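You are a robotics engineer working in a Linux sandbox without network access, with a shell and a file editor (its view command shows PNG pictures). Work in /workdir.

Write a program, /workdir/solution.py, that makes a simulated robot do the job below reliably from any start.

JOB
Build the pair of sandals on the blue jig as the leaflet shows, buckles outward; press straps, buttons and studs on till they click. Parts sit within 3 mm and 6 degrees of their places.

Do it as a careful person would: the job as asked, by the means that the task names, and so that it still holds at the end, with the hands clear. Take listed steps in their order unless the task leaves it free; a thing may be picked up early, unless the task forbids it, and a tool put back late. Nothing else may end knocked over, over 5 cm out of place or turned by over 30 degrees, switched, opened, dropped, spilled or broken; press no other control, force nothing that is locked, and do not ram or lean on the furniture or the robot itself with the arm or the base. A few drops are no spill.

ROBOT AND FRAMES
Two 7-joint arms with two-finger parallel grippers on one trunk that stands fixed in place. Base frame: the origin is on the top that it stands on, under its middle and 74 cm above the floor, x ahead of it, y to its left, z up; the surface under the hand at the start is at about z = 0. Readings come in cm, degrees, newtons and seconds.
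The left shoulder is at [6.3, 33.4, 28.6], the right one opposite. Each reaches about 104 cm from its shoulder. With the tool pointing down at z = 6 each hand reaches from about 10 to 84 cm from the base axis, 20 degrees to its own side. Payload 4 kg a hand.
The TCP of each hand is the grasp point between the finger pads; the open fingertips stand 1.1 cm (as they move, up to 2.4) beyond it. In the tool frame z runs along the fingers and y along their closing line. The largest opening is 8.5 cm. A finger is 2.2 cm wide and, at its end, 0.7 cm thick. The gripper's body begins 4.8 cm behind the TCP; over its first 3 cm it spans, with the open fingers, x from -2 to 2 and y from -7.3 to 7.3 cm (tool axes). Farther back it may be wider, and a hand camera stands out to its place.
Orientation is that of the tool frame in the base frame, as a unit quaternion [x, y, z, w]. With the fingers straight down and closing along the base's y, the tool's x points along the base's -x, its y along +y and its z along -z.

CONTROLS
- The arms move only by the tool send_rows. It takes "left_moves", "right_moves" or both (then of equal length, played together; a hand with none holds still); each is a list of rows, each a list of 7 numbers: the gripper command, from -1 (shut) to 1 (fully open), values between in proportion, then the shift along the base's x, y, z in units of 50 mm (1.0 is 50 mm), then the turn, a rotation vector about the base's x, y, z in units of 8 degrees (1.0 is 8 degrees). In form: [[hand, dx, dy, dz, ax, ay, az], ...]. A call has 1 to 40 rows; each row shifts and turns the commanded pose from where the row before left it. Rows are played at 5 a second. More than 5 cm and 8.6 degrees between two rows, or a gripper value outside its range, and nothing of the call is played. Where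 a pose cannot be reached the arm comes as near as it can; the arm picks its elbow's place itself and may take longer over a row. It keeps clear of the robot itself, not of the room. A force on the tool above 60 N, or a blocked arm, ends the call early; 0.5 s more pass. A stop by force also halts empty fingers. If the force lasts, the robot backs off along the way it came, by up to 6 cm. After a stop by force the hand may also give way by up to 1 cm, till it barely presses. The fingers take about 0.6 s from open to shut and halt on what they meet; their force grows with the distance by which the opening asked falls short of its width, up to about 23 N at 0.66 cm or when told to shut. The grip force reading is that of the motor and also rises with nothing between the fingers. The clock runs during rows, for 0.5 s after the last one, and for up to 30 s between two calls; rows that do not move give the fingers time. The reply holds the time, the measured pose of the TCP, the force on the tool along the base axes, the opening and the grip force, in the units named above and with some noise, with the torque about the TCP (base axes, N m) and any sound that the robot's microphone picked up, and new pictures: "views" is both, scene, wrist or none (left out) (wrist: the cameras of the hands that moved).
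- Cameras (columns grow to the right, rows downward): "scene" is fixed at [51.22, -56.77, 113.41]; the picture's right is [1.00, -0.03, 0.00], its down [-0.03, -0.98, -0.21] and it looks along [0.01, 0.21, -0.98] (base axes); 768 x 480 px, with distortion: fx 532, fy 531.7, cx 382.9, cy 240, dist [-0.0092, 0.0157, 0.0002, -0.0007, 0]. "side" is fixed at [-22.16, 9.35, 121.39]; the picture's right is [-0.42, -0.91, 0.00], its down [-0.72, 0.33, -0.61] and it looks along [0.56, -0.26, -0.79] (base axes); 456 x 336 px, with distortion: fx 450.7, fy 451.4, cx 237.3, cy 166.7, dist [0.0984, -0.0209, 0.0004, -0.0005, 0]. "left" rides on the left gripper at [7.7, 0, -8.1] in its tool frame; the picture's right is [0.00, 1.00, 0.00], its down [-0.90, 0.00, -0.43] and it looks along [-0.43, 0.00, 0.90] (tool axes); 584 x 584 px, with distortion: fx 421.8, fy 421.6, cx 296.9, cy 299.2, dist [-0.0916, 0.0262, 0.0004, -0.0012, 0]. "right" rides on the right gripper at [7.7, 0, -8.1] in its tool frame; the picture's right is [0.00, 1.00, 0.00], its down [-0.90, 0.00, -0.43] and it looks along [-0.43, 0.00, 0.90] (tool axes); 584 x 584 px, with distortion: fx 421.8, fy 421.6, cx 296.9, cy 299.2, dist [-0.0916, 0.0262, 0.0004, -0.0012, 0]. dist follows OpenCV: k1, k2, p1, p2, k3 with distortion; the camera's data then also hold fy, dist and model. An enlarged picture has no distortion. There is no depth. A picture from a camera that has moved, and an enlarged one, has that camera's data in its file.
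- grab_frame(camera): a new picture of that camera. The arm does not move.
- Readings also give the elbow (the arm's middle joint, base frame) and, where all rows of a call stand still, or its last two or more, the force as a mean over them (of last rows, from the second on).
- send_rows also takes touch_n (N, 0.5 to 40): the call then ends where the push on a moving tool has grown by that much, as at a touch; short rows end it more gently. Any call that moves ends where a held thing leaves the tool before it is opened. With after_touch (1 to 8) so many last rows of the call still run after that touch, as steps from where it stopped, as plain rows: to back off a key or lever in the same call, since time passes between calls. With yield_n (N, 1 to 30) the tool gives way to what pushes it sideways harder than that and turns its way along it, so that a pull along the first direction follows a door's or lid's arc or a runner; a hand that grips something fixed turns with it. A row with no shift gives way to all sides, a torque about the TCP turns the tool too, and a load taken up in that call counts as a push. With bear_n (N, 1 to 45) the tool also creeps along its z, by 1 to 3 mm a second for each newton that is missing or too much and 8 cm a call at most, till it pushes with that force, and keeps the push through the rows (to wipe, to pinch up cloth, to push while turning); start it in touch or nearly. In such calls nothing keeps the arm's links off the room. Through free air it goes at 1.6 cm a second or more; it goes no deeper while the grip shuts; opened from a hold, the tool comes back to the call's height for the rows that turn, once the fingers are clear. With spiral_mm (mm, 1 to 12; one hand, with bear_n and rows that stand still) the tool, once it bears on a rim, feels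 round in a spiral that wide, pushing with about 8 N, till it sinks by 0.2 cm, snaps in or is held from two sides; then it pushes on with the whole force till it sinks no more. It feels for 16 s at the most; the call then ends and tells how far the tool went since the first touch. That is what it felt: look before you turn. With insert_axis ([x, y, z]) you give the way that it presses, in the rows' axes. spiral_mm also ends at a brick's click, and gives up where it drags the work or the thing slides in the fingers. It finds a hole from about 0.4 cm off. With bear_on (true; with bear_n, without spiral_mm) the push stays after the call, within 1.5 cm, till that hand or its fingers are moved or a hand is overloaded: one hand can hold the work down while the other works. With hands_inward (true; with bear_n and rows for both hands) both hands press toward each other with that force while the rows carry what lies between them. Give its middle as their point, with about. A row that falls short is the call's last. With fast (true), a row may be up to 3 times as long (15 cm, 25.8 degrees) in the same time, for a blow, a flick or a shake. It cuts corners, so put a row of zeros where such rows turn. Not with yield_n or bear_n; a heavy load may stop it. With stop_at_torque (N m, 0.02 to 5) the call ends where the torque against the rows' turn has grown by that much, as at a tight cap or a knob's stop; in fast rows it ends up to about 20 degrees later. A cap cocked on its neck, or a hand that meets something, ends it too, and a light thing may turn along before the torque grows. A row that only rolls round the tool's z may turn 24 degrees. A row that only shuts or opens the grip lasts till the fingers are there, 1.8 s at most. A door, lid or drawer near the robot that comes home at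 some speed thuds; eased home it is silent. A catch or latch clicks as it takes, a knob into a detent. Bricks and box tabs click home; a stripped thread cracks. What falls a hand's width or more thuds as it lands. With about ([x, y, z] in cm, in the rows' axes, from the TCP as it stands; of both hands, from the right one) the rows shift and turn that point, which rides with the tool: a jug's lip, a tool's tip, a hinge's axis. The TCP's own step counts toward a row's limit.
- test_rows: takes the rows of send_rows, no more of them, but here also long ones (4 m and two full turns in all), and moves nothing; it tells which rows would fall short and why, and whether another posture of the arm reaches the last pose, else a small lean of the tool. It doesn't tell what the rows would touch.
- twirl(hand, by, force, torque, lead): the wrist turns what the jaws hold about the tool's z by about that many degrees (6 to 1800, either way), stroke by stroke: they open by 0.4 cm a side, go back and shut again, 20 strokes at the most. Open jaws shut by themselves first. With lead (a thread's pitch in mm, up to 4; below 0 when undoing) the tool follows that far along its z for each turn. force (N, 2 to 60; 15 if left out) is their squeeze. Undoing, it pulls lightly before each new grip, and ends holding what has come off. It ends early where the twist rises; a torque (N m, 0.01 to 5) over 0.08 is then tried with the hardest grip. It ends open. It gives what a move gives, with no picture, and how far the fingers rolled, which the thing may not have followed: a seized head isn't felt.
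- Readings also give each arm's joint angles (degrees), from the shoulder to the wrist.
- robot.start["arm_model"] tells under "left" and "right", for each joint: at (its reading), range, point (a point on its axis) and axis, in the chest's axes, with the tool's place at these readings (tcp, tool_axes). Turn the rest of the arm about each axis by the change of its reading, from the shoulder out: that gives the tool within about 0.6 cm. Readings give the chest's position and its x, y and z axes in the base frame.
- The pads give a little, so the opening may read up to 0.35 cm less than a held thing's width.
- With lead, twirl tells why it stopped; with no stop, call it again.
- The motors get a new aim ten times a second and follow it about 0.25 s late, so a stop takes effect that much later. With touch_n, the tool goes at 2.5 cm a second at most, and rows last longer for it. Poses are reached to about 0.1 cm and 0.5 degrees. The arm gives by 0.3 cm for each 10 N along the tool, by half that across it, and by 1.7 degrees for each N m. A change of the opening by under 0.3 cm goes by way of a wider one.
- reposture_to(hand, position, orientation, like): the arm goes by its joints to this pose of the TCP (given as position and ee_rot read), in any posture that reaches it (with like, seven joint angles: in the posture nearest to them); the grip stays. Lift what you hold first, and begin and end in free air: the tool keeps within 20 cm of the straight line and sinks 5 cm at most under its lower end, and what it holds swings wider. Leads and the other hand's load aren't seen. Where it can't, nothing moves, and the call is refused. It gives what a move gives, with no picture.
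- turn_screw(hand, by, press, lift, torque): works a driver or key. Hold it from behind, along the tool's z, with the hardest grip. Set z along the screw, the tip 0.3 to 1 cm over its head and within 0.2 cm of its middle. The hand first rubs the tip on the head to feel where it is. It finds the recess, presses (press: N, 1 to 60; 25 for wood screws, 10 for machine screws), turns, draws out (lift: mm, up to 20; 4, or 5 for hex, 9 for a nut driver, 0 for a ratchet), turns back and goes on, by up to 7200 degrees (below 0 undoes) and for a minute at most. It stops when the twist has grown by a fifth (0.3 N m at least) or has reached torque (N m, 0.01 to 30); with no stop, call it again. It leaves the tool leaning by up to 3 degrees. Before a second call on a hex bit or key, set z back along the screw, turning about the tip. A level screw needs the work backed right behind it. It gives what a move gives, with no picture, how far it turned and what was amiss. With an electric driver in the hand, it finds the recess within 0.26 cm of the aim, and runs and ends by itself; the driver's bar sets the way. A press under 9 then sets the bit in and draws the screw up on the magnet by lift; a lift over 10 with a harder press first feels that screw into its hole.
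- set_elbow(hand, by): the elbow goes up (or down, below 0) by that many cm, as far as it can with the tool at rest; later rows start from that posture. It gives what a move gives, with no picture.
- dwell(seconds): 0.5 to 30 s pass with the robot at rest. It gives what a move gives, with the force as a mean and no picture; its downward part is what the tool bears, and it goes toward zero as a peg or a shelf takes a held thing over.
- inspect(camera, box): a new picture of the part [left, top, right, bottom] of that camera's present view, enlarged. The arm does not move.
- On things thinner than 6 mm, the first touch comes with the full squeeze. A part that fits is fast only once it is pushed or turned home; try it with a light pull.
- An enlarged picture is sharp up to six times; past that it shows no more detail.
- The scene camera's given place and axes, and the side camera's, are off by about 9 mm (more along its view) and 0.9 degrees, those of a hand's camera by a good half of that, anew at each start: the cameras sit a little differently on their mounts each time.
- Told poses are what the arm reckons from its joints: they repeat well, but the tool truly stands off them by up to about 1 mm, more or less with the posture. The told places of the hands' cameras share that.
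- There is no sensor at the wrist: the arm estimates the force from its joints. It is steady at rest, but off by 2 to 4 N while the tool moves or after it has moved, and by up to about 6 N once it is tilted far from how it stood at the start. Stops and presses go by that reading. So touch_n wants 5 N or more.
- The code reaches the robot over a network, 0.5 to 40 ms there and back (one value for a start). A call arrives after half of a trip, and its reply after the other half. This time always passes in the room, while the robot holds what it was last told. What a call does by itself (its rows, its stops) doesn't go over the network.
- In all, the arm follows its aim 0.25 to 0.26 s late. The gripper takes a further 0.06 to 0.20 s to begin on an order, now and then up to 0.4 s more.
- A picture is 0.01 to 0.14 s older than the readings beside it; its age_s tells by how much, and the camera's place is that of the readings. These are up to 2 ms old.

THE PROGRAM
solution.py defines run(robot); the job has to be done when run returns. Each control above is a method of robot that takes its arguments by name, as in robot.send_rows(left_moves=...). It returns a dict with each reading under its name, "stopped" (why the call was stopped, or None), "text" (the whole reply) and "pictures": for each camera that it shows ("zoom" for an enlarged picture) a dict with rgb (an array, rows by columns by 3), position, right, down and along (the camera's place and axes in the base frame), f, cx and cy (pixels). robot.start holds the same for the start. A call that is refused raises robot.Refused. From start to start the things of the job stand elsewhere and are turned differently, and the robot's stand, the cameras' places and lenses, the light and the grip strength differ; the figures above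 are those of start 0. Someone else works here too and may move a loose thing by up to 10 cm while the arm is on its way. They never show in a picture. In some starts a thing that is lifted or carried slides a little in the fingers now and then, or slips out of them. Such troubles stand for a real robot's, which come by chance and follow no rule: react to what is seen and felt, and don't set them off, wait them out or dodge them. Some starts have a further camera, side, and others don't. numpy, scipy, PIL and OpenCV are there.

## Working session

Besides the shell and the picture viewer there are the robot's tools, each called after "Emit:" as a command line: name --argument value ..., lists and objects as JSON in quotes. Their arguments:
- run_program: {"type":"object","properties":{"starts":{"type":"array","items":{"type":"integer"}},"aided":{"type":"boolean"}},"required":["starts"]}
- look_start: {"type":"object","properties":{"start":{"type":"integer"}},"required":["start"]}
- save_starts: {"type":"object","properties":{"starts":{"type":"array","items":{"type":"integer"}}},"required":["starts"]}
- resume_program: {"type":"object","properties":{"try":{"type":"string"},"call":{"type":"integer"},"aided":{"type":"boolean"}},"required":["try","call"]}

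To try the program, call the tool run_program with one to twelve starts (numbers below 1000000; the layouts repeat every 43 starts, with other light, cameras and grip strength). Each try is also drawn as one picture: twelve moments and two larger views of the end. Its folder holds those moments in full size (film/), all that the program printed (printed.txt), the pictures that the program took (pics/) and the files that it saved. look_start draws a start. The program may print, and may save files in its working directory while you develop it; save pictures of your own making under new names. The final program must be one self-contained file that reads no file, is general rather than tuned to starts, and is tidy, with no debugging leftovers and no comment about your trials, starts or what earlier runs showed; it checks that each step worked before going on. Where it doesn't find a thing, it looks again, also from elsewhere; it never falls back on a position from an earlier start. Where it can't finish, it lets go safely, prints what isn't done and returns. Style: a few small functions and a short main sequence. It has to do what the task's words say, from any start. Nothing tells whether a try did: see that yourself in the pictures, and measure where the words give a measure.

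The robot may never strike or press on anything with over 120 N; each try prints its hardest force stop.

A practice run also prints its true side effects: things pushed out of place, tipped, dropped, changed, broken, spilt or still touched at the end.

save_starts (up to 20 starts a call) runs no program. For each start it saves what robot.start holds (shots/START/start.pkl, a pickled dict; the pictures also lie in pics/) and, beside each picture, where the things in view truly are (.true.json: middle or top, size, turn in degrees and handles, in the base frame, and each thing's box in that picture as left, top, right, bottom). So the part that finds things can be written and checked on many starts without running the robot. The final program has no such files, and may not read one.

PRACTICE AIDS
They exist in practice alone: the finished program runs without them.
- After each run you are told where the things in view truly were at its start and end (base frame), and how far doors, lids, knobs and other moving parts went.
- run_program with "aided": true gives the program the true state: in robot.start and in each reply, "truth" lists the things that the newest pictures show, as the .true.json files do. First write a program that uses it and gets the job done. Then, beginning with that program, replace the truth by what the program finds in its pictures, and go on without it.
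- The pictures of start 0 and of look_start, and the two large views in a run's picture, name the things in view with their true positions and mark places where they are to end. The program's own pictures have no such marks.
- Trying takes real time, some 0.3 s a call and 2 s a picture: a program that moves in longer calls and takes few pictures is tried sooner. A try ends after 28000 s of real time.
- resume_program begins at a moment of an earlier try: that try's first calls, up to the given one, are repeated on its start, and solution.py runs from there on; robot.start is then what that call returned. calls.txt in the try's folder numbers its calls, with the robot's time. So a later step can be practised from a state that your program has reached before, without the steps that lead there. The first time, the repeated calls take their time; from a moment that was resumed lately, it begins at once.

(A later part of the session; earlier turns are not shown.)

```bash
cd /workdir && ls && wc -l src/* && cat src/a_shapes.py
```

```text
build.sh
cal20.pkl
core.py
ds.pkl
ds3.pkl
e1.py
e2.py
e3.py
e4.py
e5.py
e6.py
e7.py
e8.py
ed.py
ins.pkl
jigs.pkl
lg.sh
lib0.py
mont.py
off.py
pics
reach.py
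ref.py
ref2.py
ref3.py
rp.py
runs
sh2.py
shots
sim.py
solution.py
src
start0
stats.py
t1.py
t10.py
t11.py
t12.py
t13.py
t14.py
t15.py
t16.py
t17.py
t18.py
t19.py
t2.py
t20.py
t21.py
t22.py
t23.py
t24.py
t25.py
t26.py
t3.py
t4.py
t5.py
t6.py
t7.py
t8.py
t9.py
v
  283 src/a_shapes.py
  229 src/b_vision.py
  133 src/c_arm.py
  126 src/d_bench.py
  185 src/e_know.py
  136 src/f_plan.py
  164 src/g_work.py
   66 src/z_dev.py
 1322 total
"""Build a pair of sandals on the blue jig, in the order that the leaflet shows.

Lengths are in cm and angles in degrees. A pose is a 4 x 4 matrix, in the base frame
unless its name says otherwise.
"""
from contextlib import suppress
from dataclasses import dataclass, field, replace
from functools import cached_property, lru_cache
from itertools import product

import cv2
import numpy as np
from numpy.linalg import inv, norm
from scipy.interpolate import CubicSpline
from scipy.ndimage import gaussian_filter1d
from scipy.optimize import least_squares
from scipy.spatial import ConvexHull
from scipy.spatial.distance import cdist
from scipy.spatial.transform import Rotation

X, Y, Z = np.eye(3)


class Setback(Exception):
    """A step did not work out as it was tried."""


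# ---------------------------------------------------------------- geometry

def frame(shift=(0, 0, 0), turn=(0, 0, 0)):
    """The pose with this origin and this rotation vector."""
    pose = np.eye(4)
    pose[:3, :3] = cv2.Rodrigues(np.radians(turn))[0]
    pose[:3, 3] = shift
    return pose


def apply(pose, points):
    return np.asarray(points) @ pose[:3, :3].T + pose[:3, 3]


def origin(pose):
    return pose[:3, 3]


def turn_of(pose):
    return Rotation.from_matrix(pose[:3, :3]).as_rotvec(degrees=True)


def raised(pose, height):
    return frame(height * Z) @ pose


def unit(vectors):
    return vectors / (norm(vectors, axis=-1, keepdims=True) + 1e-12)


def heading(angle):
    return np.array([np.cos(np.radians(angle)), np.sin(np.radians(angle)), 0])


def block(low, high):
    return np.array(list(product(*zip(low, high))), float)


def circle(radius, centre, count=32):
    return np.array([centre + radius * heading(a) for a in np.arange(count) * 360 / count])


def lathe(*profile):
    """The corners of a round body, from pairs of radius and height."""
    return np.vstack([circle(radius, height * Z) for radius, height in profile])


def smooth_loop(points, height, count):
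    points = np.vstack([points, points[:1]])
    run = np.r_[0, np.cumsum(norm(np.diff(points, axis=0), axis=1))]
    spline = CubicSpline(run, points, bc_type='periodic')
    return np.c_[spline(np.linspace(0, run[-1], count, endpoint=False)), np.full(count, height)]


# ---------------------------------------------------------------- the parts

@dataclass
class Grip:
    """Where the fingers take a part, in the part's own frame."""
    point: tuple            # midway between the fingertips
    angle: float            # heading of the closing line
    width: float
    span: float = 0.0       # how far to either side the pads have to bear
    mounts: bool = True     # False: good only for bringing the part nearer


@dataclass(eq=False)
class Shape:
    """A kind of thing. Its frame lies under it, y toward the toe, x outward on the right foot."""
    name: str
    colour: str
    solids: list                # convex pieces, as their corners
    rims: np.ndarray = None     # edges of a flat top; without them the silhouette is used
    grips: list = field(default_factory=list)
    period: float = 360         # a turn by this much changes nothing
    levels: tuple = (0.0,)      # heights at which it is laid out
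    buckle: np.ndarray = None

    @cached_property
    def corners(self):
        return np.vstack(self.solids)

    @cached_property
    def centre(self):
        return (self.corners.min(0) + self.corners.max(0)) / 2

    @cached_property
    def size(self):
        return np.ptp(self.corners, axis=0)

    @cached_property
    def mirrored(self):
        flip = np.array([-1, 1, 1])
        return replace(
            self, name=self.name.replace('right', 'left'),
            solids=[solid * flip for solid in self.solids],
            rims=None if self.rims is None else self.rims * np.r_[flip, flip, 1],
            grips=[replace(g, point=g.point * flip, angle=-g.angle) for g in self.grips],
            buckle=None if self.buckle is None else self.buckle * flip)


def rim(loop, wall=0.0, offset=0.0):
    """Rows of point, outward normal and depth of like-coloured wall; holes run clockwise."""
    outward = unit(np.cross(np.roll(loop, -1, 0) - np.roll(loop, 1, 0), Z))
    return np.c_[loop + offset * outward, outward, np.full(len(loop), wall)]


def oblong(centre, width, length, spacing):
    corners = centre + np.array([[1, -1, 0], [1, 1, 0], [-1, 1, 0], [-1, -1, 0]]) * [width / 2, length / 2, 0]
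    return np.vstack([np.linspace(a, b, round(norm(b - a) / spacing), endpoint=False)
                      for a, b in zip(corners, np.roll(corners, -1, 0))])


def slabs(loop):
    """Convex slices of the body under a flat outline."""
    cuts = np.linspace(loop[:, 1].min(), loop[:, 1].max(), 8)
    tops = [loop[(loop[:, 1] > a - 0.2) & (loop[:, 1] < b + 0.2)] for a, b in zip(cuts, cuts[1:])]
    return [np.vstack([top, top * [1, 1, 0]]) for top in tops]


def section(centre, across, along, width, thickness=0.35, bevel=0.09):
    """The bevelled cross-section of a strap."""
    return np.array([centre + i * (thickness / 2 - a) * across + j * (width / 2 - b) * along
                     for i, j, (a, b) in product((1, -1), (1, -1), ((bevel, 0), (0, bevel)))])


def band(path, along, width):
    across = unit(np.cross(np.gradient(path, axis=0), along))
    cuts = [section(point, normal, along, width) for point, normal in zip(path, across)]
    return [np.vstack(pair) for pair in zip(cuts, cuts[1:])]


def leg(foot, across, along, width, height):
    return np.vstack([section(foot, across, along, width - 0.18, 0.18, 0.04),
                      section(foot + 0.25 * Z, across, along, width),
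                      section(foot + height * Z, across, along, width)])


def half_oval(power):
    angle = np.linspace(0, np.pi, 19)
    radius = (abs(np.cos(angle)) ** power + np.sin(angle) ** power) ** (-1 / power)
    return radius * np.cos(angle), radius * np.sin(angle)


JIG_LINE = np.array([
    [0.09, -8.59], [1.61, -8.28], [2.64, -7.29], [3.13, -5.2], [3.12, -2.8], [3.34, -0.41], [3.81, 1.99],
    [4.01, 3.82], [3.58, 6.1], [2.59, 7.97], [1.03, 8.99], [-0.65, 9.23], [-2.28, 8.56], [-3.34, 6.9],
    [-3.69, 4.71], [-3.48, 2.62], [-2.92, 0.22], [-2.76, -2.19], [-2.84, -4.89], [-2.5, -7.12], [-1.45, -8.26]])
SOLE_LINE = np.array([
    [-0.15, -9.02], [1.43, -8.71], [2.49, -7.68], [2.97, -5.55], [2.97, -3.14], [3.19, -0.76], [3.68, 1.64],
    [3.88, 3.47], [3.5, 5.77], [2.53, 7.67], [0.97, 8.76], [-0.76, 9.01], [-2.45, 8.34], [-3.5, 6.62],
    [-3.85, 4.42], [-3.64, 2.33], [-3.08, -0.08], [-2.94, -2.49], [-3.03, -5.19], [-2.75, -7.43], [-1.72, -8.65]])
BED_LINE = np.array([
    [-0.05, -8.05], [1.17, -7.76], [1.8, -6.91], [2.02, -5.4], [2.03, -3.4], [2.18, -1.2], [2.56, 0.71],
    [2.98, 3.2], [2.66, 5.48], [1.85, 7.05], [0.8, 7.83], [-0.6, 8.05], [-1.8, 7.55], [-2.52, 6.29],
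    [-2.83, 4.3], [-2.59, 2.3], [-2.05, 0.11], [-1.91, -2.2], [-2.0, -4.6], [-1.97, -6.6], [-1.35, -7.72]])
SLOTS = [(-3.236, 4.518), (3.252, 3.694), (-2.412, -0.274), (2.496, -1.095), (-2.433, -4.824), (2.388, -5.341)]
POCKET = np.array([-0.005, -5.87, 0])


def jig_shape():
    line = smooth_loop(JIG_LINE + [6, 0], 1.0, 90)
    rims = [rim(loop[::way], offset=-0.118) for loop in (line, line * [-1, 1, 1]) for way in (1, -1)]
    rims.append(rim(oblong([0, 0.25, 0.86], 24.6, 22.6, 1.5), wall=0.86))
    return Shape('jig', 'blue', [block((-12.3, -11.05, 0), (12.3, 11.55, 1.0))], np.vstack(rims))


def sole_shape():
    loop = smooth_loop(SOLE_LINE, 1.7, 200)
    slots = [oblong([x, y, 1.7], 0.46, 1.6, 0.12) for x, y in SLOTS] + [oblong([-0.035, -8.381, 1.7], 1.3, 0.46, 0.12)]
    rims = np.vstack([rim(loop - 0.05 * Z)] + [rim(slot[::-1]) for slot in slots])
    return Shape('right sole', 'white', slabs(loop), rims, [Grip((0.02, y, 0.6), 0, 6.1, 0.5) for y in (-3, -4.3)])


def footbed_shape():
    loop = smooth_loop(BED_LINE, 0.6, 240)
    x, y = loop[:, 0], loop[:, 1]
    loop[:, 0] = np.clip(x, np.where(y < 0.85, -2.01, x), np.where(y < 0, 2.19, np.inf))
    holes = circle(1.19, POCKET + 0.6 * Z, 48), circle(0.37, [-0.24, 6.51, 0.6], 16)
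    rims = np.vstack([rim(loop, 0.6)] + [rim(hole[::-1], 0.6) for hole in holes])
    return Shape('right footbed', 'teal', slabs(loop), rims, [Grip((0.04, -3.4, 0.15), 0, 4.15, 0.5)], levels=(1.7, 0.0))


def arch_shape(name, half_span, crown, post):
    x, z = half_oval(2.66)
    x, z = np.r_[1, x, -1], np.r_[1.35, 1.73 + (crown - 1.73) * z, 1.35]
    foot = np.array([half_span, -0.405, 0])
    solids = band(np.outer(x, foot) + np.outer(z, Z), Y, 1.8)
    solids += [leg(foot, X, Y, 1.48, 1.35), leg(-foot, X, Y, 1.48, 1.35), lathe((0.7, crown), (0.7, crown + 0.25)),
               lathe((0.24, crown + 0.25), (0.24, post - 0.2), (0.17, post))]
    skew = np.degrees(np.arctan2(foot[1], foot[0]))
    grips = [Grip((0.14, 0, 1.3), 0, 2 * half_span + 0.61, 0.3), Grip((0, 0, crown - 0.8), 90 + skew, 1.8, 0.5, False)]
    return Shape(name, 'pink', solids, grips=grips, buckle=foot + [0.25, 0, 1.95])


def heel_shape():
    x, y = half_oval(2.14)
    foot, back = np.array([2.42, -0.26, 0]), np.array([-0.015, -3.3, 0])
    path = np.vstack([foot + 0.75 * Y, np.c_[2.41 * x, -0.64 - 2.66 * y, 0 * x], 0.75 * Y - foot]) + 4.4 * Z
    solids = band(path, Z, 1.6) + [leg(foot, X, Y, 1.48, 4.4), leg(-foot, X, Y, 1.48, 4.4), leg(back, Y, X, 1.18, 4.4)]
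    grips = [Grip((0.14, -0.2, 2.8), 0, 5.44, 0.3)]
    grips += [Grip(path[k] - 0.6 * Z, 10 - 10 * k, 0.5, 0.3, False) for k in (6, 8, 10, 12, 14, 19)]
    return Shape('right heel strap', 'pink', solids, grips=grips, buckle=foot + [0.25, 0, 4.4])


def flower_shape(name, colour, reach, petal):
    leaf = lathe((petal, 0), (petal, 0.29), (petal - 0.14, 0.48))
    solids = [leaf + reach * heading(a) for a in range(0, 360, 60)] + [lathe((reach, 0), (reach, 0.48))]
    grips = [Grip((0, 0, 0.05), a, np.sqrt(3) * reach + 2 * petal, reach / 2) for a in (30, 90, 150)]
    return Shape(name, colour, solids, grips=grips, period=60, levels=(1.7, 0.0))


def round_shape(name, colour, grip_height, *profile):
    width = 2 * max(radius for radius, _ in profile)
    grips = [Grip((0, 0, grip_height), a, width) for a in range(0, 180, 30)]
    return Shape(name, colour, [lathe(*profile)], grips=grips, period=30)


def cap_shape(name, colour, radius):
    return round_shape(name, colour, 0.3, (radius, 0), (radius, 0.85), (0.83 * radius, 1.08), (0.3 * radius, 1.21))


def pair(shape):
    return shape.mirrored, shape


WALL = Shape('wall', 'green', [block((-150, 0, 0), (150, 30, 150))], rim(oblong([0, 50, 0], 100, 100, 3))[-31:-1])
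LEAFLET = Shape('leaflet', 'white', [block((-22.3, 0, -18), (22.3, 31, 0))], rim(oblong([0, 15.5, 0], 44.6, 31, 3)))
JIG = jig_shape()
SOLES = pair(sole_shape())
CUSHION = round_shape('heel cushion', 'amber', 0.75, (1.0, 0), (1.105, 0.25), (1.105, 1.13), (0.5, 1.29))
FOOTBEDS = pair(footbed_shape())
HEEL_STRAPS = pair(heel_shape())
MIDDLE_STRAPS = pair(arch_shape('right middle strap', 2.465, 5.77, 6.7))
TOE_STRAPS = pair(arch_shape('right toe strap', 3.255, 4.27, 6.2))
ARCHES = MIDDLE_STRAPS + TOE_STRAPS
LARGE_FLOWER = flower_shape('large flower', 'white', 1.08, 0.625)
SMALL_FLOWER = flower_shape('small flower', 'purple', 0.745, 0.437)
BUTTONS = cap_shape('yellow button', 'amber', 0.7), cap_shape('green button', 'green', 0.7)
STUDS = cap_shape('yellow stud', 'amber', 1.0), cap_shape('green stud', 'green', 1.0)
PARTS = [*SOLES, CUSHION, *FOOTBEDS, *HEEL_STRAPS, *MIDDLE_STRAPS, *TOE_STRAPS,
         LARGE_FLOWER, SMALL_FLOWER, *BUTTONS, *STUDS]


@dataclass(eq=False)
class Thing:
    shape: Shape
    pose: np.ndarray
    support: float = 0.0        # the share of its edges that were found where they belong
    examined: bool = False

    @property
    def centre(self):
        return apply(self.pose, self.shape.centre)
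```

```bash
cd /workdir && cat src/b_vision.py src/c_arm.py
```

```text
# ---------------------------------------------------------------- seeing

CAMERA_MOUNT = frame((7.7, 0, -8.1), -25.5 * Y) @ frame(turn=90 * Z)
HUES = {'pink': (312, 358), 'amber': (20, 72), 'green': (95, 152),
        'teal': (156, 188), 'blue': (192, 230), 'purple': (248, 304)}


def sample(image, pixels):
    """The image's values at these pixels; NaN outside of it."""
    grid = pixels.reshape(len(pixels), -1, 2).astype(np.float32)
    values = cv2.remap(image, grid, None, cv2.INTER_LINEAR, borderValue=np.nan)
    return values.reshape(pixels.shape[:-1] + image.shape[2:])


def paint(image, pixels, value):
    hull = cv2.convexHull(np.clip(16 * pixels, -3e5, 3e5).round().astype(np.int32))
    cv2.fillConvexPoly(image, hull, float(value), shift=4)


def colour_gains(rgb):
    """Factors that make the table grey."""
    pixels = rgb[::4, ::4].reshape(-1, 3) + 1.0
    pixels = pixels[(pixels.max(1) > 70) & (pixels.max(1) < 240)]
    dullness = pixels.min(1) / pixels.max(1)
    grey = np.median(unit(pixels[dullness >= np.median(dullness)]), axis=0)
    return grey.mean() / grey


class View:
    """An undistorted picture, the pose of its camera and the fingers that stand before it."""

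    def __init__(self, picture, arm=None):
        rgb = np.asarray(picture['rgb'])
        self.gains = arm.gains if arm and arm.gains is not None else colour_gains(rgb)
        self.rgb = cv2.GaussianBlur((rgb * self.gains / 255).astype(np.float32), (0, 0), 0.8)
        self.focal = picture['f']
        self.middle = np.array([picture['cx'], picture['cy']]) - 0.5
        axes = np.array([picture['right'], picture['down'], picture['along']], float).T
        self.tool = frame(np.add(picture['position'], arm.offset if arm else 0), turn_of(axes)) @ inv(CAMERA_MOUNT)
        self.fingers = [apply(self.tool, piece) for piece in finger_blocks(arm.gap)] if arm else []
        self.arm, self.channels = arm, {}

    @property
    def pose(self):
        return self.tool @ (self.arm.mount if self.arm else CAMERA_MOUNT)

    def project(self, points):
        local = apply(inv(self.pose), points)
        return self.middle + self.focal * local[..., :2] / np.maximum(local[..., 2:], 0.5)

    def on_level(self, pixels, height):
        rays = np.insert((pixels - self.middle) / self.focal, 2, 1, axis=-1) @ self.pose[:3, :3].T
        return origin(self.pose) + rays * (height - self.pose[2, 3]) / np.minimum(rays[..., 2:], -0.01)

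    def scale(self, point):
        """Pixels to the cm at this point."""
        return self.focal / max(apply(inv(self.pose), point)[2], 1)

    def blank(self, value=0):
        return np.full(self.rgb.shape[:2], value, np.float32)

    def channel(self, colour):
        """How much each pixel has this colour, from 0 to 1."""
        if colour not in self.channels:
            hue, saturation, value = cv2.split(cv2.cvtColor(self.rgb, cv2.COLOR_RGB2HSV))
            if colour == 'white':
                share = value * np.clip(1.1 - 2 * saturation, 0, 1)
                share = np.clip(share / np.percentile(share, 99.7), 0, 1)
            else:
                low, high = HUES[colour]
                off = abs((hue - (low + high) / 2 + 180) % 360 - 180) - (high - low) / 2
                share = (np.clip(0.5 - off / 8, 0, 1) * np.clip((saturation - 0.08) / 0.55, 0, 1)
                         * np.clip(saturation * value / 0.06 - 0.5, 0, 1))
            self.channels[colour] = share.astype(np.float32)
        return self.channels[colour]


class Sight:
    """A view in one colour, with what the fingers and the other things hide in it."""

    def __init__(self, view, colour, others=()):
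        self.view, self.colour, self.image = view, colour, view.channel(colour)
        self.height, self.alike = view.blank(-9), view.blank()
        pieces = [(apply(thing.pose, solid), thing.shape.colour) for thing in others for solid in thing.shape.solids]
        for piece, tint in sorted(pieces, key=lambda entry: entry[0][:, 2].max()):
            pixels = view.project(piece)
            paint(self.height, pixels, piece[:, 2].max())
            paint(self.alike, pixels, tint == colour)
        for finger in view.fingers:
            paint(self.height, view.project(finger), 99)
        self.height, self.alike = (cv2.dilate(image, np.ones((7, 7))) for image in (self.height, self.alike))

    def rim_points(self, thing):
        rims = thing.shape.rims
        points, outward = apply(thing.pose, rims[:, :3]), rims[:, 3:6] @ thing.pose[:3, :3].T
        wall_shows = ((origin(self.view.pose) - points) * outward).sum(1) > 0
        points = points - np.outer(rims[:, 6] * wall_shows, thing.pose[:3, 2])
        ahead = points + 0.01 * np.cross(outward, thing.pose[:3, 2])
        return points, unit(self.view.project(ahead) - self.view.project(points))[:, ::-1] * [1, -1]

    def silhouette_points(self, thing):
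        own, points, normals = self.view.blank(-99), [], []
        spacing = max(1.5, 0.08 * self.view.scale(thing.centre))
        for piece in sorted((apply(thing.pose, solid) for solid in thing.shape.solids), key=lambda p: p[:, 2].max()):
            pixels = self.view.project(piece)
            paint(own, pixels, piece[:, 2].max())
            ring = cv2.convexHull(pixels.astype(np.float32), returnPoints=False)[:, 0]
            ring = np.r_[ring, ring[0]]
            sides = np.diff(pixels[ring], axis=0)
            run = np.r_[0, np.cumsum(norm(sides, axis=1))]
            index, part = np.divmod(np.interp(np.arange(0, run[-1], spacing), run, np.arange(len(run))), 1)
            index, part = index.astype(int), part[:, None]
            points.append(piece[ring[index]] * (1 - part) + piece[ring[index + 1]] * part)
            normals.append(unit(sides[index])[:, ::-1] * [1, -1])
        points, normals = np.vstack(points), np.vstack(normals)
        outer = sample(own - self.height, self.view.project(points) + 1.5 * normals) < -0.01
        return points[outer], normals[outer]

    def contour(self, thing):
        """The points of the thing's outline that should show, and their normals in the picture."""
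        points, normals = self.silhouette_points(thing) if thing.shape.rims is None else self.rim_points(thing)
        if len(points) == 0:
            return points, normals
        pixels = self.view.project(points) + 2 * normals
        shows = (sample(self.height, pixels) < points[:, 2] + 0.1) & (sample(self.alike, pixels) < 0.5)
        return points[shows], normals[shows]

    def edges(self, thing, reach):
        """Outline points, for each the plane from the camera through the nearest edge, and if there is one."""
        points, normals = self.contour(thing)
        if len(points) == 0:
            return points, points, np.zeros(0, bool)
        view = self.view
        reach = max(reach * view.scale(thing.centre), 3)
        step = max(reach / 20, 0.7)
        offsets = step * np.arange(-22, 23)
        pixels = view.project(points)
        profiles = sample(self.image, pixels[:, None] + normals[:, None] * offsets[:, None])
        fall = np.nan_to_num(-gaussian_filter1d(profiles, max(1, 1.3 / step), order=1)) * max(1, 1.5 / step)
        peaks = (fall[:, 1:-1] >= fall[:, :-2]) & (fall[:, 1:-1] > fall[:, 2:]) & (abs(offsets[1:-1]) <= reach)
        merit = np.minimum(fall[:, 1:-1], 0.12) * (peaks & (fall[:, 1:-1] > 0.03)) / (1 + 2 * (offsets[1:-1] / reach) ** 2)
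        rows, best = np.arange(len(points)), merit.argmax(1) + 1
        before, at, after = (fall[rows, best + k] for k in (-1, 0, 1))
        shift = offsets[best] + step * np.clip((before - after) / (2 * (before - 2 * at + after) - 1e-9), -1, 1)
        found = (pixels + normals * shift[:, None] - view.middle) / view.focal
        planes = unit(np.c_[normals, -(normals * found).sum(1)]) @ view.pose[:3, :3].T
        return points, planes, merit.max(1) > 0

    def support(self, thing):
        """The share of the thing's outline at which the picture has an edge."""
        tolerance = max(0.05, 1.0 / self.view.scale(thing.centre))
        points, planes, found = self.edges(thing, 2 * tolerance)
        near = abs(((points - origin(self.view.pose)) * planes).sum(1)) < tolerance
        return (found & near).sum() / max(len(points), 12)

    def blobs(self):
        """Patches of the colour that no known thing explains: mask, middle pixel and area in cm²."""
        mask = (self.image > (0.78 if self.colour == 'white' else 0.38)) & (self.view.rgb.max(2) > 0.28)
        mask &= (self.alike < 0.5) & (self.height < 99)
        count, labels, stats, middles = cv2.connectedComponentsWithStats(mask.astype(np.uint8))
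        for k in range(1, count):
            area = stats[k, cv2.CC_STAT_AREA] / self.view.scale(self.view.on_level(middles[k], 1)) ** 2
            if area > 0.6 and stats[k, cv2.CC_STAT_AREA] > 25:
                yield labels == k, middles[k], area


def fit(thing, sights, slack, reach, axes=np.eye(4)):
    """The thing, moved till its outline lies on the edges in the pictures.

    slack tells how far it is likely to be off: along the given axes, then about them.
    A seventh unknown lets the outline swell or shrink a little, as light and colour make it seem to.
    """
    pivot = frame(thing.centre, turn_of(axes))
    start, twist = inv(pivot) @ thing.pose, np.zeros(7)
    stiffness = 1 / (np.r_[slack, 0.03] + 1e-4) ** 2
    for span in np.geomspace(reach, 0.1, 6):
        normal, pull = np.diag(stiffness), -stiffness * twist
        for sight in sights:
            points, planes, found = sight.edges(thing, span)
            misses = ((points - origin(sight.view.pose)) * planes).sum(1) + twist[6]
            levers = np.radians(np.cross(points - thing.centre, planes))
            slopes = np.c_[planes @ axes[:3, :3], levers @ axes[:3, :3], np.ones(len(points))]
            blur = max(span / 3, 0.7 / sight.view.scale(thing.centre))
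            weights = found / (1 + (misses / blur) ** 2) * 3e4 / max(len(points), 30)
            normal += slopes.T * weights @ slopes
            pull -= slopes.T * weights @ misses
        twist += np.linalg.solve(normal, pull)
        thing = replace(thing, pose=pivot @ frame(twist[:3], twist[3:6]) @ start)
    global SWELL; SWELL = twist[6]
    return replace(thing, support=min(sight.support(thing) for sight in sights))


ON_TABLE = (2, 2, 0, 0, 0, 20)


def overlay(view, shape, lie, mask, middle):
    """The shape laid over a patch as it lies in this pose, and how well it covers the patch."""
    thing = Thing(shape, lie)
    thing.pose = frame(view.on_level(middle, thing.centre[2]) - thing.centre) @ lie
    zoom = 56 / (norm(shape.size) * view.scale(thing.centre))
    warp = np.c_[zoom * np.eye(2), 48 - zoom * middle]
    patch, stencil = cv2.warpAffine(mask, warp, (96, 96)), np.zeros((64, 64), np.float32)
    pixels = 32 + zoom * (view.project(apply(thing.pose, shape.corners)) - middle)
    for piece in np.split(pixels, np.cumsum([len(solid) for solid in shape.solids])[:-1]):
        paint(stencil, piece, 1)
    _, shared, _, corner = cv2.minMaxLoc(cv2.matchTemplate(patch, stencil, cv2.TM_CCORR))
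    spot = view.on_level(middle + (np.array(corner) - 16) / zoom, thing.centre[2])
    return Thing(shape, frame(spot - thing.centre) @ thing.pose, shared / (patch.sum() + stencil.sum() - shared))


def recognise(sight, shapes):
    """The things of these shapes that show in a sight."""
    for mask, middle, area in sight.blobs():
        guesses, mask = [], mask.astype(np.float32)
        for shape in shapes:
            if not 0.04 < area / norm(shape.size) ** 2 < 0.75:
                continue
            for level in shape.levels:
                turns = range(0, 180 if shape in ARCHES else shape.period, 10 if shape.period > 30 else 30)
                ring = [overlay(sight.view, shape, frame(level * Z, a * Z), mask, middle) for a in turns]
                guesses += [b for a, b, c in zip(np.roll(ring, 1), ring, np.roll(ring, -1))
                            if b.support >= max(a.support, c.support, 0.35)]
        guesses = sorted(guesses, key=lambda guess: -guess.support)[:8]
        fits = [fit(guess, [sight], ON_TABLE, norm(guess.shape.size) / 16)
                for guess in guesses if guess.support > 0.75 * guesses[0].support]
        if fits:
            yield max(fits, key=lambda thing: thing.support - 0.15 * abs(thing.pose[2, 3] - thing.shape.levels[0]))


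# ---------------------------------------------------------------- the arms

UPPER_ARM, FOREARM, HAND = 42.08, 31.43, 30.95
JOINT_LOW = np.array([-170, -40, -180, 8, -165, -113, -168])
JOINT_HIGH = np.array([170, 115, 180, 141, 165, 113, 168])
WIDE_OPEN = 8.5


def fingertip(gap):
    """How far the fingertips stand beyond the TCP."""
    return np.sqrt(5.75 ** 2 - (gap / 2 - 0.55) ** 2) - 3.3


def finger_blocks(gap):
    """Pads, their backing and the knuckles, in the tool frame."""
    tip, inner = fingertip(gap), gap / 2
    one = [block((-1.1, inner, tip - 3.75), (1.1, inner + 0.7, tip)),
           block((-1.1, inner + 0.3, tip - 4.2), (1.1, inner + 1.4, tip - 0.65)),
           block((-1.9, inner + 0.3, -7.8), (1.9, inner + 3.1, tip - 4.2))]
    return one + [piece * [1, -1, 1] for piece in one]


@lru_cache(maxsize=None)
def hand_points(gap):
    """Points all over the hand, in the tool frame, and the room that each wants around it."""
    body = [block((-2, -6.3, -9.5), (2, 6.3, -4.8)), block((-5.2, -3.8, -17), (4, 3.8, -8)),
            block((6.4, -2.2, -11.3), (9.8, 2.2, -8)), block((4, -4.5, -16.3), (7.8, 4.5, -13.5))]
    rows = []
    for pieces, spacing, room in ((finger_blocks(gap), 1.2, 0.3), (body, 2.5, 0.8)):
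        for piece in pieces:
            ticks = [np.linspace(a, b, int((b - a) / spacing) + 2) for a, b in zip(piece.min(0), piece.max(0))]
            rows += [(*point, room) for point in product(*ticks)]
    return np.array(rows)


class Arm:
    """One arm with its gripper and camera."""

    def __init__(self, robot, name):
        self.robot, self.name, self.reply = robot, name, robot.start
        side = 1 if name == 'left' else -1
        self.signs = np.array([-side, 1, side, 1, side, 1, side])
        self.shoulder = np.array([6, 33 * side, 28.57])
        self.lens = robot.start['pictures'][name]
        self.offset = origin(self.tool) - origin(View(self.lens).tool)
        self.mount, self.gains = CAMERA_MOUNT, None
        self.opening, self.load, self.heard = WIDE_OPEN, None, ''

    def reading(self, key):
        return np.array(self.reply[f'{self.name}_{key}'], float)

    @property
    def tool(self):
        return frame(self.reading('position'), Rotation.from_quat(self.reading('ee_rot')).as_rotvec(degrees=True))

    @property
    def gap(self):
        return float(np.clip(self.reading('finger_gap'), 0, WIDE_OPEN))

    @property
    def joints(self):
        return self.reading('joint angles') * self.signs

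    def posture(self, tool):
        """The joint angles for a tool pose with the elbow up, or None where it is out of reach."""
        wrist = apply(tool, -HAND * Z) - self.shoulder
        bend = np.arccos(np.clip((wrist @ wrist - UPPER_ARM ** 2 - FOREARM ** 2) / (2 * UPPER_ARM * FOREARM), -1, 1))
        lean = np.arccos(unit(wrist)[2]) - np.arctan2(FOREARM * np.sin(bend), UPPER_ARM + FOREARM * np.cos(bend))
        swing, lean, bend = np.degrees([np.arctan2(wrist[1], wrist[0]), lean, bend])
        rest = frame(turn=-(lean + bend) * Y) @ frame(turn=-swing * Z) @ tool
        twist, nod, roll = np.degrees([np.arctan2(rest[1, 2], rest[0, 2]), np.arccos(np.clip(rest[2, 2], -1, 1)),
                                       np.arctan2(-rest[2, 1], rest[2, 0])])
        if abs(twist) > 110:
            twist, nod, roll = twist % 360 - 180, -nod, roll % 360 - 180
        joints = np.array([swing, lean, 0, bend, twist, nod, roll])
        return joints if np.all((joints > JOINT_LOW) & (joints < JOINT_HIGH)) else None

    def skeleton(self, joints):
        """The tool pose at these joint angles, and balls (place, radius) that cover the links."""
        link, places = frame(self.shoulder), [self.shoulder * [1, 1, 0], self.shoulder]
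        for k, length in enumerate((UPPER_ARM, FOREARM, HAND / 2)):
            link = link @ frame(turn=joints[2 * k] * Z) @ frame(turn=joints[2 * k + 1] * Y) @ frame(length * Z)
            places.append(origin(link))
        balls = np.vstack([np.linspace(a, b, 8) for a, b in zip(places, places[1:])])
        return link @ frame(HAND / 2 * Z, (joints[6] + 180) * Z), np.c_[balls, np.repeat([5, 6.5, 6, 5], 8)]

    def swing(self, joints, halvings=1):
        """Go by the joints to this posture."""
        tool, _ = self.skeleton(joints)
        try:
            self.reply = self.robot.reposture_to(
                hand=self.name, position=origin(tool).tolist(), like=(joints * self.signs).tolist(),
                orientation=Rotation.from_matrix(tool[:3, :3]).as_quat().tolist())
        except self.robot.Refused as refusal:
            if halvings == 0:
                raise Setback(f'the {self.name} arm finds no way') from refusal
            for stop in (self.joints + joints) / 2, joints:
                self.swing(stop, halvings - 1)

    def send(self, steps, **options):
        """Play rows of shift and turn; True if they all ran."""
        rows = [[2 * self.opening / WIDE_OPEN - 1, *(step / [5, 5, 5, 8, 8, 8])] for step in np.array(steps, float)]
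        self.reply = self.robot.send_rows(**{f'{self.name}_moves': np.array(rows).tolist()}, **options)
        self.heard += str(self.reply.get('heard', ''))
        return not self.reply['stopped']

    def slide(self, *goals, pace=1.5, **options):
        """Go straight from one tool pose to the next, by at most pace cm a row."""
        steps = []
        for start, goal in zip((self.tool, *goals), goals):
            way = np.r_[origin(goal) - origin(start), turn_of(goal @ inv(start))]
            count = min(int(max(norm(way[:3]) / pace, norm(way[3:]) / 4)) + 1, 39 // len(goals))
            steps += [way / count] * count
        return self.send(steps + [np.zeros(6)], **options)

    def open_to(self, opening):
        self.opening = min(opening, WIDE_OPEN)
        self.send(np.zeros((2, 6)))

    def picture(self, point, width):
        """A view from the hand's camera of about this width around a point."""
        lens, side = self.lens, len(self.lens['rgb'])
        local = apply(inv(self.tool @ self.mount), point)
        ray = local[:2] / local[2]
        middle = [lens['cx'], lens['cy']] + lens['f'] * ray * (1 + lens['dist'][0] * min(ray @ ray, 1))
        size = int(np.clip(lens['f'] * width / local[2], side / 6, side))
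        left, top = np.clip(middle - size / 2, 0, side - size).astype(int).tolist()
        reply = self.robot.inspect(camera=self.name, box=[left, top, left + size, top + size])
        view = View(reply['pictures']['zoom'], self)
        self.gains = view.gains
        return view
```

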